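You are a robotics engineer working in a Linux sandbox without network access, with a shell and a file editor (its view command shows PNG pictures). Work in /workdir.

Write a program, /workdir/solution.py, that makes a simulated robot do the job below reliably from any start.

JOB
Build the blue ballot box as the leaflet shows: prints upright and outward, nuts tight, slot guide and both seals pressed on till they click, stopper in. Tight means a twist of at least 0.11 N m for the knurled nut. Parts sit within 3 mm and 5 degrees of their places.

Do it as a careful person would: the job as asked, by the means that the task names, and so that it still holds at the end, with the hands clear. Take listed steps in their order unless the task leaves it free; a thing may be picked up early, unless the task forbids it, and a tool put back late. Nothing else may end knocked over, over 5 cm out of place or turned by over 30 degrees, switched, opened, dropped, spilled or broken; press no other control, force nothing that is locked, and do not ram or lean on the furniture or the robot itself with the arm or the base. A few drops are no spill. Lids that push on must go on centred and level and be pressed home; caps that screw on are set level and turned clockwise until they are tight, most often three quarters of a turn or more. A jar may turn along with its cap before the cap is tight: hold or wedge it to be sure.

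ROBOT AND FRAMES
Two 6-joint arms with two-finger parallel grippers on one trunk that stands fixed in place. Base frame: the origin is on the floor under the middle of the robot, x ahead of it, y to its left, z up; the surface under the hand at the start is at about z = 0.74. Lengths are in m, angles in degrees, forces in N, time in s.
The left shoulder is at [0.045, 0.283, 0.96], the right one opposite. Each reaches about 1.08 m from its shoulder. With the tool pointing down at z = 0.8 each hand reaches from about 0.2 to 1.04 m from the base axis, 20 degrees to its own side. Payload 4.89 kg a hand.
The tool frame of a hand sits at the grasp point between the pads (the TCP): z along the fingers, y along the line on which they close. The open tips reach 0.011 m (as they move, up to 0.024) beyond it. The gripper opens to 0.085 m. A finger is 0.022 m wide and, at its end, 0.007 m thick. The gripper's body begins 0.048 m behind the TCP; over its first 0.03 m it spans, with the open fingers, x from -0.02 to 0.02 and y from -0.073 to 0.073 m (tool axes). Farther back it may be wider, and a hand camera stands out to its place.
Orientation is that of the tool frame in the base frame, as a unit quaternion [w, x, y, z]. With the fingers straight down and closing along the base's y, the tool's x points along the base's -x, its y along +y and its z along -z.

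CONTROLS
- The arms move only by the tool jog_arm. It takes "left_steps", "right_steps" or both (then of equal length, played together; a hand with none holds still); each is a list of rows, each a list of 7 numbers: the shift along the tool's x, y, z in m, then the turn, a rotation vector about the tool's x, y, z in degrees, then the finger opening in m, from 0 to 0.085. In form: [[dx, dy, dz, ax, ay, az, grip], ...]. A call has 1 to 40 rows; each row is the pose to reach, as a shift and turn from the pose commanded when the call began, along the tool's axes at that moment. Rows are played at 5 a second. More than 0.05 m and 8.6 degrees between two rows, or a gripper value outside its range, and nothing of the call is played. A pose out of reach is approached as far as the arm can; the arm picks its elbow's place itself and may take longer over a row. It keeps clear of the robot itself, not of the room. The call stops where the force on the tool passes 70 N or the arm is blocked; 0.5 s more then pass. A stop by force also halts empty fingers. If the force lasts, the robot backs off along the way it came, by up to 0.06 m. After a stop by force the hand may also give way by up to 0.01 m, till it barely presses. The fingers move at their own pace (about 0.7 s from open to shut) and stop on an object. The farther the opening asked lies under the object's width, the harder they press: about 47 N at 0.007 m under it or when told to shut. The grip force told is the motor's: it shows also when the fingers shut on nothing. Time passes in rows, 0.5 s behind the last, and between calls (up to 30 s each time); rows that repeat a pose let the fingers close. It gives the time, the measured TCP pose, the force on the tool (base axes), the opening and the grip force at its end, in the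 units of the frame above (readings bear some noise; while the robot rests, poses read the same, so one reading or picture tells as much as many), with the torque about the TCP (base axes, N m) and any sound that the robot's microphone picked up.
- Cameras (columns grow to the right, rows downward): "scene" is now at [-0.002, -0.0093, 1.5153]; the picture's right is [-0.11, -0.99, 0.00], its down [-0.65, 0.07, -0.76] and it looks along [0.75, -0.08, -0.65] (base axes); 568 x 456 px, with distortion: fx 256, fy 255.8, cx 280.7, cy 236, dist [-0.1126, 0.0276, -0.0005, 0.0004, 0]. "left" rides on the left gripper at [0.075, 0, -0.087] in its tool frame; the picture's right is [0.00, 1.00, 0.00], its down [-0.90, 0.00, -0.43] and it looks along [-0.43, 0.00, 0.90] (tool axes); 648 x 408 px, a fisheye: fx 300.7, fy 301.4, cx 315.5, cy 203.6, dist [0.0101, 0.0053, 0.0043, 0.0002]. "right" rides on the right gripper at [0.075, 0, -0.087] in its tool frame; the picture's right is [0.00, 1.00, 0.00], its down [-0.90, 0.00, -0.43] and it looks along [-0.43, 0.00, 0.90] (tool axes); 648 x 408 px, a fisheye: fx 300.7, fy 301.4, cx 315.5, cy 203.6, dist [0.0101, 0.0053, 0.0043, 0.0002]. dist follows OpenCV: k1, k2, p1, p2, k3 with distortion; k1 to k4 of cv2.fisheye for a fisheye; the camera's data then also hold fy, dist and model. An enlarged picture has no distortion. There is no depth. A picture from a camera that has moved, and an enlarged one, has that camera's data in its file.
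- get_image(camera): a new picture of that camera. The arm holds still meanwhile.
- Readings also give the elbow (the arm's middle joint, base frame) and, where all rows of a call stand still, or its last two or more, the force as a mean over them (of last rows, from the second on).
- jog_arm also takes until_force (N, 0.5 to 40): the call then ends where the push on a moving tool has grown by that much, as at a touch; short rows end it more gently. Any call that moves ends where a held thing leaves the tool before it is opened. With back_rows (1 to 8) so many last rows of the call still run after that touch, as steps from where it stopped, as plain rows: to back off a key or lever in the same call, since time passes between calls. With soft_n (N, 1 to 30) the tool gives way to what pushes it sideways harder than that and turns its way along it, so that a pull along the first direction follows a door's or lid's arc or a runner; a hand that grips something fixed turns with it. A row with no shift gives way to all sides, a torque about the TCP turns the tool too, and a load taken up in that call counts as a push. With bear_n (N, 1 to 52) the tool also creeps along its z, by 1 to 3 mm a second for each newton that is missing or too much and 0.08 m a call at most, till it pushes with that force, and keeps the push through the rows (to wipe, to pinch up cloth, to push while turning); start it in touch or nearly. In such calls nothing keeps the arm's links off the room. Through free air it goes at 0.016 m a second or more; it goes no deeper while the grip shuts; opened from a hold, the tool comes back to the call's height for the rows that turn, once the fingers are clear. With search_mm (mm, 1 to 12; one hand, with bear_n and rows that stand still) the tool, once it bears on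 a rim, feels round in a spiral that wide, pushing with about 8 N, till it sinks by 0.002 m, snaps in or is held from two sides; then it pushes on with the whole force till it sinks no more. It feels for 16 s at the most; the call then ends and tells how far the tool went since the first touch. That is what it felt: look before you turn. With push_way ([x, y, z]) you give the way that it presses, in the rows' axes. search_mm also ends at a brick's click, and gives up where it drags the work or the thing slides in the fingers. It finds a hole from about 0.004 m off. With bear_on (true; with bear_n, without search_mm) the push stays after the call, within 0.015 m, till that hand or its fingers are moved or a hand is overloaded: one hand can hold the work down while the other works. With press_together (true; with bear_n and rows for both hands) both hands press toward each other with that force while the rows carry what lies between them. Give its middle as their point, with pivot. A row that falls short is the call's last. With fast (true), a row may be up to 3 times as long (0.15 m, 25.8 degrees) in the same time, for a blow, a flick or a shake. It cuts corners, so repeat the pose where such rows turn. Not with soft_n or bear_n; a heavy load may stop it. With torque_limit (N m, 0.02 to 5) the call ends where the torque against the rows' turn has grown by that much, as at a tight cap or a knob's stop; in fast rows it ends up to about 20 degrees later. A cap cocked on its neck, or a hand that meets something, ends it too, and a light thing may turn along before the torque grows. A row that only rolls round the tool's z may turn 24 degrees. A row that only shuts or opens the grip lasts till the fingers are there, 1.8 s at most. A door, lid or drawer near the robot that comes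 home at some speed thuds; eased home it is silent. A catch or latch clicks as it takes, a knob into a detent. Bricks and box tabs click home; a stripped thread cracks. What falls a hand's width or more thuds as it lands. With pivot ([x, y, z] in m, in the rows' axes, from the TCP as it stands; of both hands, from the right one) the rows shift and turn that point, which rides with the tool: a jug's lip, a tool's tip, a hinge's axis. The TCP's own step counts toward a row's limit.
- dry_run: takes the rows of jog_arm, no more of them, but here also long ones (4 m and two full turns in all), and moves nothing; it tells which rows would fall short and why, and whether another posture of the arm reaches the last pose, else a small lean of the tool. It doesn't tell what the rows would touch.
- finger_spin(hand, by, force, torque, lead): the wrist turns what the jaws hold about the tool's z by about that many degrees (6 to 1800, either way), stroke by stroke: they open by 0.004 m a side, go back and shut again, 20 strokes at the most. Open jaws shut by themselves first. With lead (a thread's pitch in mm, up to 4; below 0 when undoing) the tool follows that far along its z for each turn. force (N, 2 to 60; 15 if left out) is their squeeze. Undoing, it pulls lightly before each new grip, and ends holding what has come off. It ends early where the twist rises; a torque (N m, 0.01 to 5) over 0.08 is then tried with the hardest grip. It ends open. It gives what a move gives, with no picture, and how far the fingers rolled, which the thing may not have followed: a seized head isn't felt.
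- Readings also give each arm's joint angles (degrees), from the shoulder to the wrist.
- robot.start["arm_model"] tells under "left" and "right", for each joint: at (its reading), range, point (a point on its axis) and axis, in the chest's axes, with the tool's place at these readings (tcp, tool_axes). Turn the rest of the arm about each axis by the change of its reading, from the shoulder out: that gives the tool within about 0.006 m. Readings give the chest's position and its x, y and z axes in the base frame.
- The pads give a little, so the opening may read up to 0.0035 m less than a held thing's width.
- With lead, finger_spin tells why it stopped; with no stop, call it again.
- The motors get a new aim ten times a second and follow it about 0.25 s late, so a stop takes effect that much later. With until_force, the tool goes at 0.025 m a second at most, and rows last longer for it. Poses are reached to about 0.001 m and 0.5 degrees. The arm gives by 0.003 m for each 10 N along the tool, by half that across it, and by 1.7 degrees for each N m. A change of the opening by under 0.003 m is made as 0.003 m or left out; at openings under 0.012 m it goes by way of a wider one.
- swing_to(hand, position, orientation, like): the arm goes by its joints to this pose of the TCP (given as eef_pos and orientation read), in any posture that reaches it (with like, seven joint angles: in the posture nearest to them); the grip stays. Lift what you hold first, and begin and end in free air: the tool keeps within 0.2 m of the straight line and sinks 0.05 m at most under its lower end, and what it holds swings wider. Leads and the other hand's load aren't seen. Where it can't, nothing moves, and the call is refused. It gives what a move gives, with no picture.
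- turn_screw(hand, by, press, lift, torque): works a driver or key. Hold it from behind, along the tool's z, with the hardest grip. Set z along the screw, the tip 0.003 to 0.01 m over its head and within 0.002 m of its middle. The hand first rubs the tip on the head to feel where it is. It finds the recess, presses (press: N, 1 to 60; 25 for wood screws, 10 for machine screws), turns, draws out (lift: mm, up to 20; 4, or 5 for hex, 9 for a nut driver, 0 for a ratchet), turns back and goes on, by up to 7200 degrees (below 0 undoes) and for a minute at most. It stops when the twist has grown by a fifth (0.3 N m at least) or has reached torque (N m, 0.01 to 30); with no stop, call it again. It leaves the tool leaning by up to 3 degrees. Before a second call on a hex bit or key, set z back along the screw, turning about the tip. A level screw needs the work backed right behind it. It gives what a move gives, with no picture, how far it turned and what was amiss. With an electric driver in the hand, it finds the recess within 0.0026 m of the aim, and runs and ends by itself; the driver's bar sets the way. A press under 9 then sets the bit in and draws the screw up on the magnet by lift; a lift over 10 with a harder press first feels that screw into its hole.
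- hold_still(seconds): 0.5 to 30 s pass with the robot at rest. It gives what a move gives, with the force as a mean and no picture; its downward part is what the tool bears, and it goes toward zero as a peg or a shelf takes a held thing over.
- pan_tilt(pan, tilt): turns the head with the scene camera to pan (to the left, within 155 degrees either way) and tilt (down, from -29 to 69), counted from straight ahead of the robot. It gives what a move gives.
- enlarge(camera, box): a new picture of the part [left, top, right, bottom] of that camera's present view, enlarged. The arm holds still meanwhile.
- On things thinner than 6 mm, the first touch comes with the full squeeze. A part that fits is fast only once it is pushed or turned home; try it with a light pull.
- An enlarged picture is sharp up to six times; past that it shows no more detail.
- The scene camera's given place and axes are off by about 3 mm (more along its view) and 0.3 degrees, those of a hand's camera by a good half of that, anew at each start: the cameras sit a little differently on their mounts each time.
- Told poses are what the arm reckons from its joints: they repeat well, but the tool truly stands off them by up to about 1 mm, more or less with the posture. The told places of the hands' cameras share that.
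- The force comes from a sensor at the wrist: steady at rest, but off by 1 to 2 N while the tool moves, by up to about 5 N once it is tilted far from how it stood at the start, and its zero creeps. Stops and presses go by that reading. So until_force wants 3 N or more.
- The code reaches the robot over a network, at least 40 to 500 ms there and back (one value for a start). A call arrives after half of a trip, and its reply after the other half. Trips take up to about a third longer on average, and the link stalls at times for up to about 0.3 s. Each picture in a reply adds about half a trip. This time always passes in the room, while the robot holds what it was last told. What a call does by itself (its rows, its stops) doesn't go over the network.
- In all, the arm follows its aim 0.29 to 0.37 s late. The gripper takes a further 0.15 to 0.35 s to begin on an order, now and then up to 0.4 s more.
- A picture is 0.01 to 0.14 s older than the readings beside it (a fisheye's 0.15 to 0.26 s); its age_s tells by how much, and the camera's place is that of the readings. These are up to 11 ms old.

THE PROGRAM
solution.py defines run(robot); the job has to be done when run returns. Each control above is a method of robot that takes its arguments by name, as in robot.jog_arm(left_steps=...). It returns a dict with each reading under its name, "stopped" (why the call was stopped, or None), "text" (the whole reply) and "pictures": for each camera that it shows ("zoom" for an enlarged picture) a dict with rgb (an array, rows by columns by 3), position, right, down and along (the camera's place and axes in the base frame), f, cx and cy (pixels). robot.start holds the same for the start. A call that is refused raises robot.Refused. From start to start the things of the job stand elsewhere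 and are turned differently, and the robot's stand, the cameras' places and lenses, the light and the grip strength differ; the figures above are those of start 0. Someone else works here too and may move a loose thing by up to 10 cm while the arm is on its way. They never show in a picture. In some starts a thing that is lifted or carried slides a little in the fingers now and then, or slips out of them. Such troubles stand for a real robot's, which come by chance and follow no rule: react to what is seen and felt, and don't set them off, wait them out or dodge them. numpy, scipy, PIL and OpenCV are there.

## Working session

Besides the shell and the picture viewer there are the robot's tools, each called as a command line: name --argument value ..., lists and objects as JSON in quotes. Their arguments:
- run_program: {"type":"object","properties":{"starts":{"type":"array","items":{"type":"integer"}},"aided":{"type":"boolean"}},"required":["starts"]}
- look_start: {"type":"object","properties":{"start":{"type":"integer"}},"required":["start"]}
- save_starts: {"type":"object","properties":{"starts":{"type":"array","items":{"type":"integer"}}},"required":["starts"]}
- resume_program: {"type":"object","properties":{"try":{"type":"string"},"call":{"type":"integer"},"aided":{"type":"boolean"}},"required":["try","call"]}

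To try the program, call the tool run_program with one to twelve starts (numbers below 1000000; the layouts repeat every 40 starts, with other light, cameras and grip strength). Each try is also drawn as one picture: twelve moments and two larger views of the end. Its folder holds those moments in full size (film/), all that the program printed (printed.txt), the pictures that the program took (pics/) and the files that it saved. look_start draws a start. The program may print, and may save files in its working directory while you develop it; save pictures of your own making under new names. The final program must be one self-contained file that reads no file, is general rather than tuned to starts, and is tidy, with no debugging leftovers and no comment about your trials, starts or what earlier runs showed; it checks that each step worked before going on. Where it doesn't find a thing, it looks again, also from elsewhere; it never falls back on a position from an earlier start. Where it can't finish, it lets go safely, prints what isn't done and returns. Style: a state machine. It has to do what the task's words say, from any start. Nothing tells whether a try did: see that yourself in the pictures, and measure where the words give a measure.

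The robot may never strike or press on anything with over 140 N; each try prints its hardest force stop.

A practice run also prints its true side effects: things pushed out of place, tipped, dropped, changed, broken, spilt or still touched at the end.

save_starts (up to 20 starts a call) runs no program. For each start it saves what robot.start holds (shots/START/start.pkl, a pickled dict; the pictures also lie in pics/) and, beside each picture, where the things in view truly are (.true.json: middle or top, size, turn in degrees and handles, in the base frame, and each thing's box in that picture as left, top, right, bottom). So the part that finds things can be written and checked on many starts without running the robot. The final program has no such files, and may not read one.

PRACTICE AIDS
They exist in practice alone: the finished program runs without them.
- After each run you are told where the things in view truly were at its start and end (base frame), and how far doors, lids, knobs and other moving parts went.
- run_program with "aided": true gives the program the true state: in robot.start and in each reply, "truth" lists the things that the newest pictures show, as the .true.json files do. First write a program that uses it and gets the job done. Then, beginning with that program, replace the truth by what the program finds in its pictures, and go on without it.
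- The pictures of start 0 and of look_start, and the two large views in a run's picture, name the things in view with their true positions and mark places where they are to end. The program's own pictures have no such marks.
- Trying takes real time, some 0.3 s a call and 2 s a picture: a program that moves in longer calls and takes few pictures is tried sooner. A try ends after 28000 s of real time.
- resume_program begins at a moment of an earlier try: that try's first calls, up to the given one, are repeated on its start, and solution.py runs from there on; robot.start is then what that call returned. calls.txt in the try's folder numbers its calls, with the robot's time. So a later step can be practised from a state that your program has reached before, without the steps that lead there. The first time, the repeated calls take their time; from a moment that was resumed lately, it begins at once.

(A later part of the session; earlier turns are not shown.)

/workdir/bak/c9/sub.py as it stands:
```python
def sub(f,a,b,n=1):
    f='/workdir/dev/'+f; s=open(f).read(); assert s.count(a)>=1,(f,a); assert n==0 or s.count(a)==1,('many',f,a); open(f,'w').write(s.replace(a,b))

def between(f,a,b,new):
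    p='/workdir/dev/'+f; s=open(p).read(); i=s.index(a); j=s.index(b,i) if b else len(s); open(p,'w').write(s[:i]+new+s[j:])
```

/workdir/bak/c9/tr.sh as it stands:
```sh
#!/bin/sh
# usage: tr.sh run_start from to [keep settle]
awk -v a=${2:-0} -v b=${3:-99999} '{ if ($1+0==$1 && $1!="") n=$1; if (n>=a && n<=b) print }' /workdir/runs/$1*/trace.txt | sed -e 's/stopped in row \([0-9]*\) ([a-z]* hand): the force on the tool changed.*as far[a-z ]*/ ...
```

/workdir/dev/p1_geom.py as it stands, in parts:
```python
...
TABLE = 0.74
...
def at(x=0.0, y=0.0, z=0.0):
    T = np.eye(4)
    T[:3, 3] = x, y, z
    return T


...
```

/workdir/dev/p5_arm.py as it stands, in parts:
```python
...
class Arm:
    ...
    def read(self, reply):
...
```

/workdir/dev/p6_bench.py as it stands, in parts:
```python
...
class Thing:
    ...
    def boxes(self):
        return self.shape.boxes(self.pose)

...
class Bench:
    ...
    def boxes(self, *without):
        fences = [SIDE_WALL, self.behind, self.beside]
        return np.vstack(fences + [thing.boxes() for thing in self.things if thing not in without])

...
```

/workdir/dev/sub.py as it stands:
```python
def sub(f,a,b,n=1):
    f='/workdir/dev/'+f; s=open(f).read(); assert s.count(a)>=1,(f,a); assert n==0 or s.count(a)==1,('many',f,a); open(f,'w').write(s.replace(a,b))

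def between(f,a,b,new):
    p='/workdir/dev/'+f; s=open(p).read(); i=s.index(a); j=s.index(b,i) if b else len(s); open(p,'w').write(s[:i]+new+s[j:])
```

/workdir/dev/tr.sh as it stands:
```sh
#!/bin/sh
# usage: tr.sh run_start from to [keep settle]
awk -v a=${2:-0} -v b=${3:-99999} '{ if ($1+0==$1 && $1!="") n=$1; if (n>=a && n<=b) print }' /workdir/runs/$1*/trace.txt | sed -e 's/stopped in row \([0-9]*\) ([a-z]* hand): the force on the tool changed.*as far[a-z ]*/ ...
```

```bash
cd /workdir && cat dev/p6_bench.py
```

```text
# ---------------------------------------------------------------- the things on the table

COUNTS = {"base": 1, "top": 1, "rack": 1, "post": 4, "guide": 1, "stopper": 1, "stand": 1, "seal": 2, "nut": 4}
SUPPORTS = ("base", "top", "holder", "rack")
WORK_DEPTH, BARE_DEPTH = 0.47, 0.39
ASKEW = 7
NOTHING = np.zeros((0, 15))
BACKDROP = Shape([block((0, 300), (0, 1800), (50, 300))])
CLUTTER = Shape([block(250, (0, 500), (0, 68))])
SIDE_WALL = Shape([block((0, 1500), (-1200, -925), (0, 2000))]).boxes(np.eye(4))


class Thing:
    """A part or a stand.

    While it is carried, haunts lists the poses and carriers that it could fall back to.
    origin is the pose from which the robot has slid it, in its own frame.
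    """

    def __init__(self, kind, pose, carrier=None):
        self.kind, self.shape, self.pose, self.carrier = kind, SHAPES[kind], pose, carrier
        self.haunts, self.fitted = [], False
        self.width, self.origin = 0.0, np.eye(4)

    def boxes(self):
        return self.shape.boxes(self.pose)

    def spread(self, scale=1.0):
        """How far a fit may take it from where it is thought to be."""
        if self.kind in PANELS and self.carrier:
            return RESTING * [0.5 * scale, 0.5 * scale, 1, 2, 1, 0.5 * scale]
        if lean_of(self.pose) > ASKEW or self.kind in PANELS:
            return spread_of(self.kind, self.pose, 2 * scale, 0.7, 2 * scale, 1.5)
        if self.kind == "stopper" and not self.fitted:
            return RESTING * [scale, scale, 3, 6, 12, scale]
        return RESTING * [scale, scale, 1, 1, 1, 0.01 if self.kind in ROUND else scale]


def joined(things):
    """These things as one shape, in the frame of the first."""
    parts = [thing.shape.moved(inv(things[0].pose) @ thing.pose) for thing in things]
    return Shape([solid for part in parts for solid in part.solids], [line for part in parts for line in part.lines])


class Bench:
    """What is known of the table and the things on it."""

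    def __init__(self):
        self.things = []
        self.edge = MAP_CORNER[0]
        self.behind = self.beside = NOTHING

    def all(self, kind):
        return [thing for thing in self.things if thing.kind == kind]

    def one(self, kind):
        return self.all(kind)[0]

    def loose(self, kind):
        return [thing for thing in self.all(kind) if not thing.fitted]

    def add(self, kind, pose, carrier=None):
        self.things.append(Thing(kind, pose, carrier))
        return self.things[-1]

    def with_riders(self, thing):
        """The thing and all that it carries."""
        return [thing] + [each for rider in self.things if rider.carrier is thing for each in self.with_riders(rider)]

    def move(self, thing, pose):
        """Sets a thing's pose; what it carries and what it is fitted to go along."""
        change = pose @ inv(thing.pose)
        while thing.fitted:
            thing = thing.carrier
        for each in self.with_riders(thing):
            each.pose = change @ each.pose

    def boxes(self, *without):
        fences = [SIDE_WALL, self.behind, self.beside]
        return np.vstack(fences + [thing.boxes() for thing in self.things if thing not in without])

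    def fence(self):
        """Marks off what stands behind the work, where the top plate may lie farthest back, and to the left of it."""
        back = self.edge + WORK_DEPTH
        for top in self.loose("top"):
            x, y, _ = apply(top.pose, TOP.corners).max(0) + 0.04
            self.behind = np.vstack([BACKDROP.boxes(at(back, y, TABLE)), BACKDROP.boxes(at(max(back, x), -0.9, TABLE))])
        for rack in self.all("rack"):
            self.beside = CLUTTER.boxes(at(self.edge + 0.25, rack.pose[1, 3] + 0.17, TABLE))

    def screens(self, *without):
        return [(thing.shape, thing.pose) for thing in self.things if thing not in without]

    def ground(self, spots):
        """The points over these spots on which a falling thing would land, leaving out those off the table."""
        spots = spots[(spots[:, 0] > self.edge - 0.01) & (spots[:, 0] < self.edge + BARE_DEPTH)]
        points = np.column_stack([spots, np.full(len(spots), TABLE)])
        for thing in self.things:
            if thing.kind in SUPPORTS:
                slab = thing.boxes()[0]
                over = (np.abs((points - slab[:3]) @ slab[6:12].reshape(2, 3).T) < slab[3:5]).all(1)
                points[over, 2] = np.maximum(points[over, 2], slab[2] + slab[5])
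        return points

    def find_fallen(self, kind, views, hints=(), mirages=()):
        """The pose of a thing that isn't known yet and the evidence for it; mirages are poses that have proved wrong."""
        slabs, bodies, tint = [], [(SHAPES[kind], pose) for pose in mirages], TINT_OF.get(kind)
        for thing in self.things:
            solids = thing.shape.solids
            if thing.kind in SUPPORTS and not tint:
                slabs.append((Shape(solids[:1], thing.shape.lines), thing.pose))
            if not tint or TINT_OF.get(thing.kind) == tint or tint == "white" and thing.kind in SHINY:
                bodies.append((Shape(solids[thing.kind in SUPPORTS:]), thing.pose))
        masks = [view.unexplained(slabs, bodies, 0.0 if tint else self.edge) for view in views]
        if tint:
            masks = [mask & (cv2.blur(np.float32(tinted(view, tint)[0]), (9, 9)) > 0.1) for view, mask in zip(views, masks)]
        return fallen(kind, [view.only(mask) for view, mask in zip(views, masks)], self.ground, hints)

    def haunts(self, thing):
        """Where a thing that is lifted could fall back to: its place, or any free one of the same stand."""
        stand = thing.carrier
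        if thing.kind in PANELS and stand:
            sites = [slot @ site(x) for slot in RACK_SLOTS for x in range(-36, 37, 8)]
        elif thing.kind == "post" and stand:
            sites = [site(x, 0, 10) for x in PEGS]
        else:
            return [(thing.pose, stand)]
        others = self.boxes(thing, stand)
        poses = [at(*(stand.pose @ T - thing.pose)[:3, 3]) @ thing.pose for T in sites]
        return [(pose, stand) for pose in poses if clearance(thing.shape.boxes(pose), others) > 0]

    def root(self, thing):
        return self.root(thing.carrier) if thing.carrier else thing

    def find_moved(self, root, view):
        """Looks for a carrier with all that it carries within 12 cm of its place; tells if it is elsewhere."""
        family = self.with_riders(root)
        shape, spread, screens = joined(family), RESTING * [5, 5, 1, 1, 1, 8], self.screens(*family)
        shifts = [(x, y) for x in range(-120, 121, 40) for y in range(-120, 121, 40) if np.hypot(x, y) < 130]
        pose, share = max((locate([view], shape, site(x, y) @ root.pose, spread, screens, 1) for x, y in shifts),
                          key=lambda fit: fit[1])
        moved = share > 0.45 and (apart(pose, root.pose) > 4 * MM or angle_between(pose, root.pose) > 3)
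        if moved:
            self.move(root, pose)
        return moved

    def missing(self):
        return [kind for kind, count in COUNTS.items() if len(self.all(kind)) < count]

    def survey(self, views):
        """Finds in these views what isn't known yet."""
        for kind in self.missing():
            for pose, share in find(kind, views, self.screens(), self.edge):
                taken = kind != "stand" and any(apart(pose, thing.pose) < 0.018 for thing in self.things)
                sure = share > (0.42 if kind in ("nut", "rack") else 0.52) and pose[0, 3] < self.edge + WORK_DEPTH
                if sure and not taken and kind in self.missing():
                    self.add(kind, levelled(pose, TABLE) if kind in ("base", "top", "rack") else pose)
        for stopper in self.loose("stopper"):
            seated = any(apart(stand.pose, stopper.pose) < 0.012 for stand in self.all("stand"))
            if lean_of(stopper.pose) < 2:
                stopper.pose = levelled(stopper.pose, TABLE + 7 * MM * seated)
        if self.all("rack") and not self.all("window"):
            for slot, kind in zip(RACK_SLOTS, RACK_PANELS):
                pose = self.one("rack").pose @ slot
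                self.add(kind, pose @ rz(180 * (pose[1, 0] > 0)), self.one("rack"))
        if len(self.loose("post")) == 4 and not self.all("holder"):
            feet = np.array([post.pose[:3, 3] for post in self.all("post")])
            way = np.linalg.svd(feet - feet.mean(0))[2][0]
            guess = at(*feet.mean(0)[:2], TABLE) @ rz(np.degrees(np.arctan2(way[1], way[0])))
            holder = self.add("holder", best_fit(views, HOLDER, [(guess, RESTING * [2, 2, 1, 1, 1, 1])], self.screens())[0])
            for post in self.all("post"):
                post.carrier = holder
        self.fence()


# ---------------------------------------------------------------- grips and seats

STAND_OFF = 0.07
SPARE, SCANT = 14 * MM, 6 * MM
Grip = collections.namedtuple("Grip", "pose width cost spare", defaults=[SPARE])
HANDOVER_INSET = 55
EITHER_WAY = (0, 10, -10, 20, -20, 30, -30, 40)


def pinches(width, low, high, sites, tilts=(0, 10, 20, 30, 40), cost=0.0):
    """Grips across y at these sites of a part, with the pads covering the heights low to high (mm); the first tilt is best."""
    grips = []
    for tilt in tilts:
        slope, aside = np.radians(abs(tilt)), 0.15 * tilt
        inset = ((high - low) / 2 - (10 - abs(aside)) * np.sin(slope)) / np.cos(slope)
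        tool = site(z=(high + low) / 2) @ pointing(0, tilt) @ site(-aside, 0, inset) @ at(z=-finger_tip(width * MM))
        grips += [Grip(T @ tool, width * MM, cost + abs(tilt - tilts[0]) / 30) for T in sites]
    return grips


def all_round(step, T=np.eye(4)):
    return [T @ rz(turn) for turn in range(0, 360, step)]


RIM_SITES = [T for turn, y in ((0, 78.7), (90, 103.7), (180, 78.7), (270, 103.7)) for x in (-30, 0, 30)
             for T in all_round(180, rz(turn) @ site(x, y))]
GRIPS = {
    "base": pinches(3.9, FLOOR + 1.25, RIM, RIM_SITES, (0, -5, 5, -10, 10)),
    "rack": pinches(20, 12, 29, [T for x in (-40, 40) for T in all_round(180, site(x, -58, 0, 90))], (0, 15, 30)),
    "post": pinches(22, 84, 110, all_round(90)),
    "window": pinches(3, 88, 109, [site(14 - 58)], (40, 50)),
    "printed": pinches(3, 88, 109, [site(14 - 83)], (40, 50, 30, 20)),
    "top": [grip for roll in (0, 12, -12, 24, -24)
            for grip in pinches(9, -15, 15, all_round(180, site(0, 14, 35) @ rx(roll)), (0, 10, 20, 30), abs(roll) / 20)],
    "nut": pinches(19.5, 3.5, 14, all_round(15), EITHER_WAY),
    "seal": pinches(16, 3.5, 15, all_round(15), EITHER_WAY),
    "guide": pinches(28, 9, 19, all_round(180), EITHER_WAY),
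    "stopper": pinches(11.6, 14.5, 28, all_round(180), EITHER_WAY),
}
LIFTS = {"base": 0, "rack": 0, "post": 0.045, "window": 0.035, "printed": 0.035, "top": 0.03, "nut": 0.025,
         "seal": 0.025, "guide": 0.025, "stopper": 0.03}


CROSSWISE = {"post": [(axis, 22, (0, 0, z)) for axis in (0, 1) for z in range(11, 100, 11)],
             "nut": [(1, 19.5, (0, 0, 9)), (2, 14, (0, 0, 7))], "seal": [(1, 16, (0, 0, 8)), (2, 17.1, (0, 0, 8.5))],
             "guide": [(axis, width, (x, 0, z)) for axis, width, z in ((1, 28, 13), (2, 19, 9.5)) for x in (-35, 0, 35)],
             "stopper": [(0, 33.6, (0, 0, 21)), (0, 33.6, (0, 0, 24.5)), (1, 11.6, (0, 0, 21))]}
HALFWAY = {"post": [ry(90), ry(-90), rx(90), rx(-90)], "stopper": [rx(102), rx(-102)]}


def turning_grips(thing, attitude, spin):
    """Grips that stay level and off the ground both as the thing lies and in that attitude; spin turns a round one."""
    ups = np.array([(thing.pose @ rz(spin))[2, :3], attitude[2, :3]])
    grounds = (thing.shape.points @ ups.T).min(0) + [1.4 * MM, 1.4 * MM if lean_of(attitude) < 1 else -2.6 * MM]
    if thing.kind == "stopper":
        ups, grounds = np.vstack([ups, UP]), np.append(grounds, 14.2 * MM)
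    grips, shallowest = [], (-6 if thing.kind == "post" else -2.5) * MM
    for (axis, width, spot), way in itertools.product(CROSSWISE[thing.kind], (1, -1)):
        across = way * np.eye(3)[axis]
        if np.abs(ups @ across).max() > 0.45:
            continue
        flat, frame = unit(np.cross(ups[0], across)), site(*spot)
        frame[:3, :3] = np.stack([flat, across, np.cross(flat, across)], 1)
        for lean, aside in itertools.product(range(-60, 61, 15), (0, -3, 3, -6, 6)):
            T = frame @ ry(lean) @ site(aside)
            steep = -ups @ T[:3, 2]
            tips = apply(T, rectangle(11, width / 2 + 13.5, 0))
            deepest = min(7 * MM, ((tips @ ups.T - grounds) / np.maximum(steep, 0.01)).min())
            for inset, spare in ((deepest, SPARE), (deepest, SCANT), (shallowest, SCANT)):
                if steep.min() > 0.3 and deepest > shallowest:
                    cost = 1.5 - inset / (5 * MM) + abs(aside) / 10 + 3 * ((1 - steep) ** 2).sum() + (spare == SCANT)
                    grips.append(Grip(rz(spin) @ T @ at(z=inset - finger_tip(width * MM)), width * MM, cost, spare))
    return grips


def edge_grips(panel):
    """Grips on a fallen panel's ends and corners; a hand that is steeper than the panel hooks one finger under it."""
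    half, grips = panel.shape.high[0] / MM, []
    sites = [site(-half, 0, z) @ ry(90) for z in np.linspace(12, PANEL_HIGH - 12, 5)]
    sites += [site(4 - half, 0, z) @ ry(slant) for z, slant in ((4, 45), (PANEL_HIGH - 4, 135))]
    for end, place, hook, depth in itertools.product(all_round(180), sites, range(-45, 46, 15), (18, 11)):
        slope = np.radians(abs(hook))
        T = end @ place @ site(z=depth / 2) @ rx(hook) @ site(z=depth / 2 * np.cos(slope)) @ at(z=-finger_tip(3 * MM))
        if lean_of(panel.pose @ T @ DOWN) < 66:
            cost = abs(hook) / 20 + (18 - depth) / 5
            grips += [Grip(each, 3 * MM, cost, (depth * np.sin(slope) + 7) * MM) for each in all_round(180, T)]
    return grips


def squared(hold):
    """A panel's pose in the fingers once they have pressed it into their own plane."""
    tips = at(z=finger_tip(3 * MM))
    hold = tips @ rx(-np.degrees(np.arctan(hold[2, 1] / hold[1, 1]))) @ inv(tips) @ hold
    return at(y=-hold[1, 3]) @ hold


def taking_over(kind):
    """The right hand's grip on a panel, near enough to one end for its camera to see that edge."""
    return pinches(3, 88, 109, [site(SHAPES[kind].high[0] / MM - HANDOVER_INSET, turn=180)], (0,))[0]


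def approach(T):
    """The poses that a hand passes when it comes to T along its fingers."""
    return [T @ at(z=-d) for d in (0, 0.02, 0.045, STAND_OFF)]


def lifting(kind, T):
    """The poses that a hand passes when it grips such a part at T and lifts it."""
    return approach(T) + [at(z=LIFTS[kind]) @ T]


class Seat:
    """Where a part belongs on its host, and how far above that it enters and first comes to rest (mm)."""

    def __init__(self, kind, host, pose, symmetry, entry, rest=0.0, corner=None):
        self.kind, self.host, self.pose, self.symmetry, self.corner = kind, host, pose, symmetry, corner
        self.entry, self.rest = entry * MM, rest * MM
        self.hover = self.entry + (12 if corner is None else 22) * MM
        self.push = {"post": 8, "nut": 10, "seal": 12, "stopper": 16}.get(kind, 4)
        self.part = None
        self.done = False

    def poses(self, bench):
        return all_round(self.symmetry, bench.one(self.host).pose @ self.pose)

    def way(self, pose):
        """The part's poses from over the seat down into it."""
        return [at(z=self.hover) @ pose, at(z=self.rest) @ pose]

    def holds(self, bench, thing):
        """Whether the thing is taken to rest in this seat."""
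        return any(norm((thing.pose - T)[:2, 3]) < 3 * MM and -1.5 * MM < (thing.pose - T)[2, 3] < self.rest + 1.8 * MM
                   and (lean_of(thing.pose) if self.kind in ROUND else angle_between(thing.pose, T)) < ASKEW
                   for T in self.poses(bench))


def box_seats():
    deck = FLOOR + POST_HIGH
    over = deck + PLATE
    rods = [(k, *CORNERS[k], ROD_TIPS[k]) for k in (0, 2, 1, 3)]
    seats = [Seat("post", "base", site(x, y, FLOOR), 90, tip - FLOOR) for k, x, y, tip in rods]
    seats += [Seat("window", "base", rz(turn) @ site(0, -90, FLOOR), 180, POST_HIGH) for turn in (90, 270)]
    seats += [Seat("printed", "base", rz(turn) @ site(0, -65, FLOOR), 360, POST_HIGH) for turn in (0, 180)]
    seats += [Seat("top", "base", site(z=deck), 180, max(ROD_TIPS) - deck)]
    seats += [Seat("nut", "base", site(x, y, over), 45, tip - over, 5, k) for k, x, y, tip in rods]
    seats += [Seat("seal", "base", site(x, y, tip - 9.2), 45, 9.2, 1.1, k) for k, x, y, tip in rods[:2]]
    seats += [Seat("guide", "top", site(0, SLOT_Y, PLATE - 7), 180, 7, 1.2)]
    return seats + [Seat("stopper", "guide", site(z=9), 180, 10, 2)]
```

```bash
cd /workdir && cat dev/p7_plan.py; cat dev/debug.py dev/drops.py dev/want1.py
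```

```text
# ---------------------------------------------------------------- planning

def way_strain(arm, way, tool, width, obstacles):
    """How awkward it is to carry a part along that way and let go at its end; tool is the hand's pose on it."""
    poses = [pose @ tool for pose in way]
    return arm.strain(poses[:-1] + approach(poses[-1]), width + 8 * MM, obstacles) if way else 0.0


def best_grip(arm, thing, grips, ways, here, there):
    """The easiest grip that takes the thing from among the boxes here along one of the ways among those there."""
    best, choice, easiest_way = np.inf, None, 0.0
    for grip in sorted(grips, key=lambda grip: grip.cost):
        if grip.cost + easiest_way >= best:
            break
        T = thing.pose @ grip.pose
        taking = grip.cost + arm.strain(lifting(thing.kind, T), grip.width + grip.spare, here)
        if taking + easiest_way < best:
            costs = [way_strain(arm, way, grip.pose, grip.width, there) for way in ways]
            if taking + min(costs) < best:
                best, choice, easiest_way = taking + min(costs), (grip, ways[np.argmin(costs)]), 0.8 * min(costs)
    return choice


def can_take(arm, thing, obstacles, grips=None):
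    return any(arm.strain(lifting(thing.kind, thing.pose @ grip.pose), grip.width + grip.spare, obstacles) < np.inf
               for grip in grips or GRIPS[thing.kind])


def sliding(start, goal, step=0.01):
    """Poses along the table from start to goal."""
    shift, turn = (goal - start)[:3, 3], wrap(yaw_of(goal) - yaw_of(start))
    count = int(max(norm(shift) / step, abs(turn) * 0.002 / step)) + 1
    return [at(*shift * s) @ start @ rz(turn * s) for s in np.arange(1, count + 1) / count]


def swept(shape, start, goal):
    return np.vstack([shape.boxes(T) for T in sliding(start, goal, 0.015)])


def slides(pose, distance, turn, step):
    """Poses round this one within that distance and turn, each with its cost, the nearest first."""
    line = step * np.arange(-int(distance / step), int(distance / step) + 1)
    moves = [(np.hypot(x, y) + 0.002 * abs(a), x, y, a) for x in line for y in line for a in range(-turn, turn + 1, 5)
             if np.hypot(x, y) <= distance]
    return ((cost, at(x, y) @ pose @ rz(a)) for cost, x, y, a in sorted(moves))


def can_slide(bench, thing, goal, fixtures, berth=8 * MM):
    """Whether the thing stays on the table and keeps off the fixtures on its way to the goal."""
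    margin = min(berth, clearance(thing.boxes(), fixtures) - MM)
    return (apply(goal, thing.shape.corners)[:, 0].min() > bench.edge + 0.01
            and clearance(swept(thing.shape, thing.pose, goal), fixtures) > margin)


def sliding_grip(bench, arm, thing, goal, cleared=()):
    """The grip by which to slide a thing to the goal, on its leading side if the hand can; None if there is none."""
    heading = unit(apply(inv(thing.pose), goal[:3, 3])[:2])
    grips = [grip._replace(cost=grip.cost + 1 - unit(grip.pose[:2, 3]) @ heading) for grip in GRIPS[thing.kind]]
    here, there = bench.boxes(*cleared), bench.boxes(*cleared, *bench.with_riders(thing))
    choice = best_grip(arm, thing, grips, [sliding(thing.pose, goal, 0.015)], here, there)
    return choice and choice[0]


def can_build(arm, seats, pose, margin):
    """Whether the arm, pointing down, can work at every rod and side of a base that stands there."""
    if any(arm.slack(pose @ site(x, y, 200) @ DOWN) < margin for x, y in CORNERS):
        return False
    for seat in seats:
        if seat.kind in PANELS:
            tools = [seat.way(T)[0] @ taking_over(seat.kind).pose for T in all_round(seat.symmetry, pose @ seat.pose)]
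            if not any(arm.slack(T) > margin and abs(arm.twist(T)) < 172 - 600 * margin for T in tools):
                return False
    return True


def small_parts(bench):
    return [thing for kind in ("nut", "seal", "guide", "stopper") for thing in bench.loose(kind)]


def base_place(bench, arm, seats):
    """Where to build: where the base stands, or else the place in reach that is easiest to slide it to."""
    base = bench.one("base")
    hemmed_in = [thing for thing in small_parts(bench) if not can_take(arm, thing, bench.boxes(thing))]
    lasting = bench.boxes(base, bench.one("top"), *bench.all("post"), *small_parts(bench))

    def leaves_room(pose):
        return all(can_take(arm, thing, np.vstack([lasting, FINISHED.boxes(pose)])) for thing in hemmed_in
                   if clearance(BASE.boxes(pose), thing.boxes()) < 0.05)

    if can_build(arm, seats, base.pose, 8 * MM) and leaves_room(base.pose):
        return base.pose
    small = [thing for thing in small_parts(bench) if thing not in hemmed_in]
    fixtures = bench.boxes(base, *small)
    for slack, berth in ((14 * MM, 8 * MM), (10 * MM, 2 * MM)):
        best, choice = np.inf, None
        for cost, pose in slides(base.pose, 0.24, 45, 0.012):
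            if cost >= best:
                break
            if can_build(arm, seats, pose, slack) and can_slide(bench, base, pose, fixtures, berth) and leaves_room(pose):
                path = swept(BASE, base.pose, pose)
                cost += 0.03 * sum(clearance(path, thing.boxes()) < 8 * MM for thing in small)
                if cost < best and sliding_grip(bench, arm, base, pose, small):
                    best, choice = cost, pose
        if choice is not None:
            return choice
    raise Trouble("there is no room for the base within reach")


def rack_place(bench, arm):
    """Where the rack has to stand for its panels to be in reach, with as small a move as will do."""
    rack = bench.one("rack")
    family = bench.with_riders(rack)
    fixtures = bench.boxes(*family, *small_parts(bench))

    def in_reach(pose, panel, margin):
        ways = (lifting(panel.kind, pose @ inv(rack.pose) @ panel.pose @ grip.pose) for grip in GRIPS[panel.kind])
        return any(min(map(arm.slack, way)) > margin and arm.strain(way, SPARE, fixtures) < np.inf for way in ways)

    if all(in_reach(rack.pose, panel, 7 * MM) for panel in family[1:]):
        return rack.pose
    for margin in (16 * MM, 9 * MM):
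        for _, pose in slides(rack.pose @ rack.origin, 0.038, 20, 0.007):
            if all(in_reach(pose, panel, margin) for panel in family[:0:-1]) and can_slide(bench, rack, pose, fixtures):
                return pose
    raise Trouble("the panels are out of reach")


def in_the_way(bench, arm, goal):
    """A small part that lies where the base has to go, or that the finished box would shut in."""
    base = bench.one("base")
    path, box = swept(BASE, base.pose, goal), FINISHED.boxes(goal)
    for thing in small_parts(bench):
        blocks = goal is not base.pose and clearance(path, thing.boxes()) < 8 * MM
        shut_in = not can_take(arm, thing, np.vstack([bench.boxes(thing, base), box]))
        if (blocks or shut_in) and can_take(arm, thing, bench.boxes(thing)):
            return thing
    return None


def free_spots(bench, arm, thing, avoid, count=10):
    """Free spots on the table from which the arm can take the thing whichever way it is turned, the nearest first."""
    half = max(thing.shape.high - thing.shape.low) / 2
    footprint = Shape([block(0.8 * half / MM, 0.8 * half / MM, (0, 20))])
    others = np.vstack([bench.boxes(thing), avoid])

    def is_free(T):
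        return (arm.slack(at(z=0.1) @ T @ DOWN) > 0.03 and clearance(footprint.boxes(T), others) > 0.025
                and all(can_take(arm, Thing(thing.kind, T @ rz(turn)), others) for turn in (0, 45, 90, 135)))

    grid = [at(bench.edge + x, y, TABLE) for x in np.arange(0.05 + half / 2, 0.4, 0.04) for y in np.arange(-0.72, 0.3, 0.04)]
    return list(itertools.islice(filter(is_free, sorted(grid, key=lambda T: apart(T, thing.pose))), count))


def easiest(arm, ways, obstacles):
    """The way along which the hand carries its load most easily; None if it can take none."""
    costs = [way_strain(arm, way, inv(arm.hold), arm.load.width, obstacles) for way in ways]
    return ways[np.argmin(costs)] if min(costs, default=np.inf) < np.inf else None


def placings(thing, spots, attitude):
    """The ways to set the thing down on these spots in that attitude."""
    poses = [T @ resting(thing.shape, attitude) for spot in spots for T in all_round(45, spot @ rz(yaw_of(thing.pose)))]
    return [[at(z=0.025) @ T, at(z=4 * MM * (lean_of(T) > 1)) @ T] for T in poses]


def righting(arm, thing, spots, obstacles):
    """The grip and the way by which the thing gets upright onto a free spot, or to where it can be set upright from."""
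    spins = range(0, 180, 15) if thing.kind in ROUND and abs(thing.pose[2, 2]) > 0.8 else [0]
    grips = GRIPS[thing.kind] + [grip for spin in spins for grip in turning_grips(thing, ry(0), spin)]
    choice = best_grip(arm, thing, grips, placings(thing, spots, ry(0)), obstacles, obstacles)
    for attitude in HALFWAY.get(thing.kind, [ry(90), ry(-90)]):
        if not choice and lean_of(thing.pose) > 20:
            onward = sorted(turning_grips(Thing(thing.kind, attitude), ry(0), 0), key=lambda grip: grip.cost)[:8]
            ways = [way for way in placings(thing, spots, attitude) if can_take(arm, Thing(thing.kind, way[-1]), obstacles, onward)]
            for spin in spins if ways else ():
                spun = [[T @ rz(-spin) for T in way] for way in ways]
                choice = choice or best_grip(arm, thing, turning_grips(thing, attitude, spin), spun, obstacles, obstacles)
    return choice


def towing_way(bench, arm, panel, fixtures):
    """The poses along which to drag a fallen panel till an end or a corner juts out where the arm can take it."""
    shadow = Shape([block(panel.shape.high[0] / MM, PANEL_HIGH / 2, 200)])
    start = levelled(at(*apply(panel.pose, panel.shape.middle)) @ rz(yaw_of(panel.pose)), TABLE)
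    lying, obstacles = resting(panel.shape, rx(90)), bench.boxes(panel)

    def pose_of(cell):
        return at(0.012 * cell[0], 0.012 * cell[1]) @ start @ rz(10 * cell[2])

    def room(cell):
        pose = pose_of(cell)
        return min(clearance(shadow.boxes(pose), fixtures), pose[0, 3] - bench.edge - 0.025, 0.4 - abs(pose[1, 3]))

    moves = [sign * way for way in np.eye(3, dtype=int) for sign in (-1, 1)]
    before, queue = {(0, 0, 0): None}, collections.deque([((0, 0, 0), room((0, 0, 0)))])
    while queue:
        cell, here = queue.popleft()
        there = Thing(panel.kind, pose_of(cell) @ lying)
        juts = bench.edge - apply(there.pose, panel.shape.corners)[:, 0].min()
        if cell != (0, 0, 0) and juts > 0.028 and can_take(arm, there, obstacles, edge_grips(there)):
            way = []
            while cell:
                way, cell = [pose_of(cell)] + way, before[cell]
            return way
        for following in (tuple(cell + move) for move in moves):
            if following not in before and abs(following[2]) < 10 and (free := room(following)) > min(4 * MM, here):
                before[following] = cell
                queue.append((following, free))
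    return None


def handover_pose(left, right, edge, obstacles):
    """Where the left hand holds out its panel, slanted and turned as little as the two hands allow."""
    middle, grip = at(*left.load.shape.middle), taking_over(left.load.kind)

    def cost(pose):
        giving, taking = pose @ inv(left.hold), pose @ grip.pose
        steepness = max(0, lean_of(giving @ DOWN) - 55) / 10 + lean_of(pose) / 30 + abs(wrap(yaw_of(pose) + 90)) / 40
        return (steepness + left.strain([giving], left.gap, obstacles)
                + right.strain(approach(taking)[:3], 0.02, np.vstack([obstacles, hand_shape(left.gap).boxes(giving)])) / 4)

    return min((at(edge + 0.12, 0.05, 0.92) @ middle @ rz(turn - 90) @ ry(slant) @ inv(middle)
                for turn in (0, -20, 20) for slant in range(0, 71, 10)), key=cost)


# ---- development only
import pickle, time, zlib, base64, traceback
np.set_printoptions(precision=4, suppress=True, linewidth=200)
LOG, TRACE, SPY, T0 = [], [], [], time.time()
def note(*a): TRACE.append('%4d %6.1f ' % (SPY[0].n, SPY[0].clock) + ' '.join(map(str, a)))
def say(*a): note(*a); print(TRACE[-1], flush=True)
def show(T): return '%.4f %.4f %.4f yaw %.2f lean %.2f' % (*T[:3, 3], yaw_of(T), lean_of(T))
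def diff(A, B): return '%s %s' % (np.round((A - B)[:3, 3] * 1000, 1), np.round(rotvec_of(A @ inv(B)), 1))
def name_of(shape): return next((k for k, s in SHAPES.items() if s is shape), 'other')
class Spy:
    def __init__(s, robot): s.r, s.n, s.Refused, s.start, s.texts, s.clock = robot, 0, robot.Refused, robot.start, [], 0.0
    def __getattr__(s, name):
        def call(**k):
            r = getattr(s.r, name)(**k); s.n += 1; s.last = r; s.clock = r.get('clock', s.clock)
            s.texts.append('%d %s %s\n%s\n' % (s.n, name, {a: (len(b), np.round(b[-1], 4).tolist()) if a.endswith('steps') else b for a, b in k.items()}, r['text']))
            odd = [l for l in r['text'].splitlines() if l.startswith(('heard', 'stopped'))]
            h = 'left' if 'left_steps' in k else 'right'
            if odd: note('     !', h, '; '.join(o.replace('stopped in ', '').replace('the force on the tool changed by as much as was asked', 'touch').split(';')[0] for o in odd)[:110], np.round(r[h + '_contact_force'], 1), 'z %.4f' % r[h + '_eef_pos'][2], 'gap', r[h + '_finger_gap'])
            return r
        return call
_view = Arm.view
def _logged(self, points, *a, **k):
    v = _view(self, points, *a, **k); v.index = len(LOG)
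    LOG.append(dict(n=SPY[0].n, hand=self.name, tool=self.pose.copy(), gap=self.gap, camera=v.camera.copy(), fix=self.mount_error.copy(), fits=[],
                    f=v.f, cx=v.centre[0], cy=v.centre[1], jpg=cv2.imencode('.png', v.rgb.astype(np.uint8))[1]))
    return v
Arm.view = _logged
_fit_near = fit_near
def fit_near(view, shape, pose, spreads, screens):
    shares = []
    global locate
    _locate = locate
    def locate(*a, **k):
        r = _locate(*a, **k); shares.append(r); return r
    try: seen = _fit_near(view, shape, pose, spreads, screens)
    finally: locate = _locate
    LOG[view.index]['fits'].append(dict(solids=[s.points for s in shape.solids], sharp=[s.sharp for s in shape.solids], lines=shape.lines, prior=pose, spreads=spreads, fits=shares, seen=seen, camera=view.camera.copy(),
                                        screens=[(name_of(s), T) for s, T in screens]))
    note('   see v%d' % view.index, name_of(shape), [round(s, 2) for _, s in shares], diff(seen, pose) if seen is not None else 'NONE')
    return seen
def traced(cls, name, before=None, after=None):
    f = getattr(cls, name)
    def g(s, *a, **k):
        if before: note(' ', name, before(s, *a, **k))
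        r = f(s, *a, **k)
        if after: note(' ', name, '->', after(s, r, *a, **k))
        return r
    setattr(cls, name, g)
traced(Builder, 'stand_by', lambda s, arm, t, g: '%s %s at %s tilt %d spare %d' % (arm.name, t.kind, show(t.pose), lean_of(t.pose @ g.pose @ DOWN), g.spare * 1000))
traced(Builder, 'pinch', None, lambda s, r, arm, t, g: 'gap %.4f' % arm.gap)
traced(Builder, 'tow', lambda s, t: show(t.pose))
traced(Builder, 'present', None, lambda s, r: '%.4f %s' % (r, show(s.left.load.pose)))
traced(Builder, 'slide', lambda s, arm, t, goal: '%s %s' % (t.kind, diff(goal, t.pose)), lambda s, r, arm, t, goal: diff(t.pose, goal))
traced(Builder, 'set_down', lambda s, arm, pose, *a: show(pose))
traced(Builder, 'settle', None, lambda s, r, arm, pose: diff(arm.load.pose, pose))
traced(Builder, 'insert', None, lambda s, r, arm, seat, pose: diff(arm.load.pose, pose) + ' f %s' % arm.force)
traced(Builder, 'screw_down', None, lambda s, r, seat: show(seat.part.pose))
traced(Builder, 'press_home', lambda s, seat: s.right.heard, lambda s, r, seat: s.right.heard)
traced(Crew, 'search', lambda s, kind: kind)
traced(Crew, 'hunt', lambda s, kind, near, *a: '%s %s' % (kind, near), lambda s, r, *a: show(r.pose))
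traced(Crew, 'inspect', lambda s, kind, pose, *a: '%s %s' % (kind, show(pose)), lambda s, r, *a: r and show(r.pose))
traced(Builder, 'put_aside', lambda s, t, avoid: '%s %s' % (t.kind, show(t.pose)))
_find_fallen = Bench.find_fallen
def _logged_fallen(s, kind, views, hints=(), mirages=()):
    t0 = time.process_time(); pose, w = _find_fallen(s, kind, views, hints, mirages)
    note('   fallen', kind, ['v%d' % v.index for v in views], 'hints %d' % len(hints), '%.2f' % w, pose is not None and show(pose), 'cpu %.1f' % (time.process_time() - t0))
    LOG[views[0].index].setdefault('fallen', []).append(dict(kind=kind, views=[v.index for v in views], hints=list(hints), mirages=list(mirages), pose=pose, weight=w, edge=s.edge, things=[(t.kind, t.pose.copy()) for t in s.things],
        screens=[[(next((k for k in range(90) if hand_at(k) is sh), None), T) for sh, T in v.screens] for v in views]))
    return pose, w
Bench.find_fallen = _logged_fallen
traced(Crew, 'find_again', lambda s, t: t.kind)
traced(Arm, 'calibrate', None, lambda s, r: '%s %.2f %s' % (s.name, s.trust, diff(s.mount_error, np.eye(4))))
traced(Bench, 'survey', None, lambda s, r, views: 'edge %.3f missing %s\n' % (s.edge, s.missing()) + '\n'.join('      %s %s' % (t.kind, show(t.pose)) for t in s.things))
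def checkpoint(job, spy):
    b = job.bench; T = b.things; ix = lambda t: T.index(t) if t in T else None
    S = dict(n=spy.n, bench=dict(b.__dict__, things=None), things=[dict(t.__dict__, shape=None, carrier=ix(t.carrier), haunts=[(p, ix(c)) for p, c in t.haunts]) for t in T],
             arms=[dict(a.__dict__, robot=None, load=ix(a.load), lens=dict(a.lens, rgb=np.zeros(a.lens['rgb'].shape, np.uint8))) for a in (job.builder.right, job.builder.left)],
             seats=[dict(s.__dict__, part=ix(s.part)) for s in job.seats], state=job.state.name, interrupted=job.interrupted.name,
             trouble=(str(job.trouble), ix(getattr(job.trouble, 'missed', None))))
    return zlib.compress(pickle.dumps(S))
def restore(job, blob, spy):
    S = pickle.loads(zlib.decompress(base64.b64decode(blob))); b = job.bench; b.__dict__.update(S['bench'], things=[]); spy.n = S['n']
    th = lambda i: None if i is None else b.things[i]
    for d in S['things']:
        t = b.add(d['kind'], d['pose']); t.__dict__.update(d, shape=t.shape)
    for t in b.things: t.carrier, t.haunts = th(t.carrier), [(p, th(c)) for p, c in t.haunts]
    for a, d in zip((job.builder.right, job.builder.left), S['arms']): a.__dict__.update(d, robot=spy, load=th(d['load']))
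    for s, d in zip(job.seats, S['seats']): s.__dict__.update({k: v for k, v in d.items() if k in ('done', 'strokes')}, part=th(d['part']))
    job.state, job.interrupted, job.trouble = State[S['state']], State[S['interrupted']], Trouble(S['trouble'][0], th(S['trouble'][1]))
RESUME, STOP_AT = None, None
def run(robot):
    spy = Spy(robot); SPY[:] = [spy]; CP = {}
    if RESUME:
        class Stub: start = dict(robot.start, arm_model={h: dict(point=[[0, 0, 0]]) for h in ('left', 'right')}, pictures={h: dict(position=[0, 0, 0], right=[1, 0, 0], down=[0, 1, 0], along=[0, 0, 1]) for h in ('left', 'right')}, **{'chest position': [0, 0, 0]})
        for h in ('left', 'right'): Stub.start.update({h + '_orientation': [1, 0, 0, 0], h + '_eef_pos': [0, 0, 0], h + '_finger_gap': 0, h + '_contact_force': [0, 0, 0]})
        spy.start = Stub.start
    job = Job(spy)
    if RESUME: restore(job, RESUME, spy)
    try:
        last = None
        while job.state is not State.END and job.state.name != STOP_AT:
            CP[spy.n] = checkpoint(job, spy)
            note('==', job.state.name, 'wall %d cpu %d' % (time.time() - T0, time.process_time()))
            before = job.trouble
            job.state = job.step()
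            if job.trouble is not before: note('TROUBLE', job.trouble, '|', ' < '.join(f.name for f in traceback.extract_tb(job.trouble.__traceback__)[::-1] if f.name != 'g'))
        CP[spy.n] = checkpoint(job, spy)
        say('end wall %d cpu %d' % (time.time() - T0, time.process_time()))
    except Exception:
        traceback.print_exc(); note(traceback.format_exc())
    finally:
        pickle.dump(LOG, open('log.pkl', 'wb')); pickle.dump(CP, open('cp.pkl', 'wb'))
        open('trace.txt', 'w').write('\n'.join(TRACE) + '\n'); open('texts.txt', 'w').write('\n'.join(spy.texts))

# ---- development only: lets chosen parts fall on their way
import random
DROP = dict(want=lambda arm: False, rng=random.Random(1), armed=None)
_pick, _travel = Builder.pick, Arm.travel
def _armed_pick(s, arm, things, ways):
    way = _pick(s, arm, things, ways)
    DROP['armed'] = arm if way and DROP['want'](arm) else None
    return way
def _dropping_travel(s, stops):
    if DROP['armed'] is not s or not s.load: return _travel(s, stops)
    DROP['armed'] = None
    path, last = [], s.aim
    for stop in stops:
        if apart(last, stop) > MM or angle_between(last, stop) > 0.5: path += [s.within_reach(T) for T in s.line(last, stop)] + [stop]
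        last = stop
    path = path + [last] * 2
    k = min(len(path) - 2, 17, DROP['rng'].choice([2, 3, 3, 4, 5, 7, 9, 11, 14]))
    rows = [[*map(float, T[:3, 3]), *map(float, rotvec_of(T)), float(s.grip if i < k else min(WIDE, s.gap + 0.012))] for i, T in enumerate(inv(s.aim) @ T for T in path[:k + 2])]
    s.read(s.robot.jog_arm(**{s.name + '_steps': rows})); s.aim = s.pose
    note('DROPPED', s.load.kind, 'row', k, 'of', len(path), show(s.load.pose))
    if s.load.kind in PANELS or s.load.kind == 'top': s.play([s.aim] * 3)
    s.fingers(0.0); s.check_load()
Builder.pick, Arm.travel = _armed_pick, _dropping_travel

_run = run
def run(robot):
    seed = int(abs(robot.start['right_eef_pos'][1]) * 1e4); DROP['rng'] = rng = random.Random(seed + 7)
    plan = {'post': rng.choice([0, 1, 2, 3, 9, 9]), 'nut': rng.choice([0, 1, 2, 3]), 'seal': rng.choice([0, 1, 1]), 'guide': rng.choice([0, 9]), 'stopper': rng.choice([0, 9])}
    count = collections.Counter()
    def want(arm):
        kind = arm.load.kind; count[kind] += 1
        return plan.get(kind, 99) == count[kind] - 1
    DROP['want'] = want
    _run(robot)
```

```bash
cd /workdir && python3 - <<'P'
exec(open('/workdir/dev/sub.py').read())
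s=open('dev/debug.py').read()
s=s.replace("""    for s, d in zip(job.seats""","""    job.builder.left.table = job.builder.right.table = TABLE_TOP.boxes(at(b.edge, 0, TABLE))
    for s, d in zip(job.seats""")
open('dev/debug.py','w').write(s)
P
ls runs | tail -32; dev/tr.sh 026_start104 150 260 | cut -c1-200 | head -60
```

```text
024_start96
024_start98
025_start1
025_start10
025_start11
025_start12
025_start13
025_start14
025_start2
025_start3
025_start4
025_start5
025_start6
025_start9
026_start100
026_start101
026_start102
026_start103
026_start104
026_start105
026_start118
026_start76
027_start106
027_start116
027_start122
027_start140
027_start141
027_start142
027_start143
027_start144
027_start145
027_start158
 151 389.3 see v45 other [0.91] [0.1 0.1 0.1] [-0. -0.2 -0.1]
 153 395.4 ! right row 10 (right hand): touch [0. -0.4 0.8] z 0.8459 gap 0.0221
 155 399.1 take right post at 0.6685 0.2000 0.7400 yaw -147.02 lean 0.00 tilt 10
 157 400.5 see v46 post [0.94] [0.5 1.3 0.8] [0.1 0. -0.2]
 159 408.1 take -> gap 0.0221
 162 415.1 see v47 base [0.91] [-0.7 0.1 0.1] [0. 0.1 -0. ]
 163 415.1 see v48 other [0.88] [-0.1 -0.1 -0.3] [-0.5 -0.1 0. ]
 169 432.6 ! right row 10 (right hand): touch [0.1 0.2 1.3] z 0.8609 gap 0.0221
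 169 432.6 insert -> [0.5 -0.5 0.5] [-0.2 -0.1 0.2] f [0.1 0.2 1.3]
 172 436.2 see v49 post [0.94] [0.2 -0.1 0.5] [0. 0. 0.3]
 172 436.2 == POSTS wall 720 cpu 144
 172 436.2 == PANELS wall 720 cpu 144
 172 436.2 take left window at 0.8338 0.1190 0.7480 yaw -84.31 lean 0.00 tilt 40
 175 443.3 see v50 window [0.91] [0.1 0.3 -0. ] [-0.1 0.1 0. ]
 177 450.0 take -> gap 0.0027
 181 457.8 see v51 other [0.95] [-0.2 -1.1 0. ] [0.1 0. 0.4]
 183 462.5 see v52 other [0.79, 0.79] [1. 0. -0.] [0. -0.1 0. ]
 189 476.3 ! right heard: thud; row 7 (right hand): the held thing left the tool [0. 0.8 0.3] z 1.0463 gap 0.0
 189 476.3 TROUBLE the window has left the fingers | check_load < arrive < travel < _dropping_travel < go < align < fit < fit_next < step
 189 476.3 == RECOVER wall 763 cpu 147
 192 484.1 find_again window
 192 484.1 hunt window [0.7216 -0.0107]
 194 486.7 fallen window ['v53'] hints 1 1.09 0.7276 0.0129 0.7400 yaw -77.62 lean 15.05 cpu 11.3
 194 486.7 inspect window 0.7276 0.0129 0.7400 yaw -77.62 lean 15.05
 201 514.8 fallen window ['v54', 'v55', 'v56'] hints 1 -0.03 0.7262 -0.0417 0.7896 yaw 75.97 lean 88.92 cpu 5.7
 201 514.8 inspect -> None
 201 514.8 fallen window ['v53'] hints 1 1.69 0.7785 0.0782 0.7365 yaw -172.58 lean 52.14 cpu 11.3
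 201 514.8 inspect window 0.7785 0.0782 0.7365 yaw -172.58 lean 52.14
 207 543.5 fallen window ['v57', 'v58', 'v59'] hints 1 0.09 0.6488 0.0416 0.7525 yaw 102.42 lean 45.04 cpu 5.3
 207 543.5 inspect -> None
 210 556.6 fallen window ['v60'] hints 1 0.90 0.7196 -0.0621 0.7341 yaw -78.21 lean 18.41 cpu 11.9
 210 556.6 inspect window 0.7196 -0.0621 0.7341 yaw -78.21 lean 18.41
 216 579.6 fallen window ['v61', 'v62', 'v63'] hints 1 0.12 0.7003 0.0193 0.8086 yaw 176.19 lean 89.50 cpu 5.8
 216 579.6 inspect -> None
 216 579.6 fallen window ['v60'] hints 1 0.46 0.6474 0.0257 0.7980 yaw -160.53 lean 90.00 cpu 11.8
 216 579.6 inspect window 0.6474 0.0257 0.7980 yaw -160.53 lean 90.00
 222 609.6 fallen window ['v64', 'v65', 'v66'] hints 1 0.31 0.7287 -0.0277 0.7501 yaw -77.78 lean 15.35 cpu 6.1
 222 609.6 inspect -> None
 224 619.2 fallen window ['v67'] hints 1 0.44 0.8868 -0.0692 0.7400 yaw 87.70 lean 15.01 cpu 9.9
 224 619.2 inspect window 0.8868 -0.0692 0.7400 yaw 87.70 lean 15.01
 231 642.5 fallen window ['v68', 'v69', 'v70'] hints 1 0.13 1.0034 -0.0857 0.7437 yaw -92.89 lean 15.22 cpu 6.0
 231 642.5 inspect -> None
 231 642.5 fallen window ['v67'] hints 1 0.35 0.7562 -0.0830 0.7408 yaw 170.78 lean 14.25 cpu 10.4
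 231 642.5 inspect window 0.7562 -0.0830 0.7408 yaw 170.78 lean 14.25
 237 669.1 fallen window ['v71', 'v72', 'v73'] hints 1 0.31 0.6811 0.0430 0.6974 yaw 16.01 lean 87.55 cpu 6.2
 237 669.1 inspect -> None
 240 683.0 fallen window ['v74'] hints 1 0.24 0.7885 0.1943 0.7423 yaw 10.70 lean 16.64 cpu 10.0
 243 700.6 fallen window ['v75'] hints 1 0.46 0.8521 -0.1957 0.7375 yaw -94.69 lean 15.15 cpu 10.8
 243 700.6 inspect window 0.8521 -0.1957 0.7375 yaw -94.69 lean 15.15
 249 722.1 fallen window ['v76', 'v77', 'v78'] hints 1 0.16 0.7425 -0.1929 0.7591 yaw -97.92 lean 119.42 cpu 5.4
 249 722.1 inspect -> None
 249 722.1 fallen window ['v75'] hints 1 0.30 0.7317 -0.0690 0.7513 yaw -75.58 lean 45.00 cpu 10.6
 252 746.2 fallen window ['v79'] hints 1 0.85 1.0304 -0.1243 0.7401 yaw -93.31 lean 44.96 cpu 11.5
 252 746.2 inspect window 1.0304 -0.1243 0.7401 yaw -93.31 lean 44.96
 259 773.5 fallen window ['v80', 'v81', 'v82'] hints 1 0.39 1.0230 -0.1211 0.7316 yaw -82.13 lean 45.19 cpu 5.9
 259 773.5 inspect -> None
 259 773.5 fallen window ['v79'] hints 1 0.63 1.1168 0.2875 0.7426 yaw -14.80 lean 70.07 cpu 11.7
 259 773.5 inspect window 1.1168 0.2875 0.7426 yaw -14.80 lean 70.07
```

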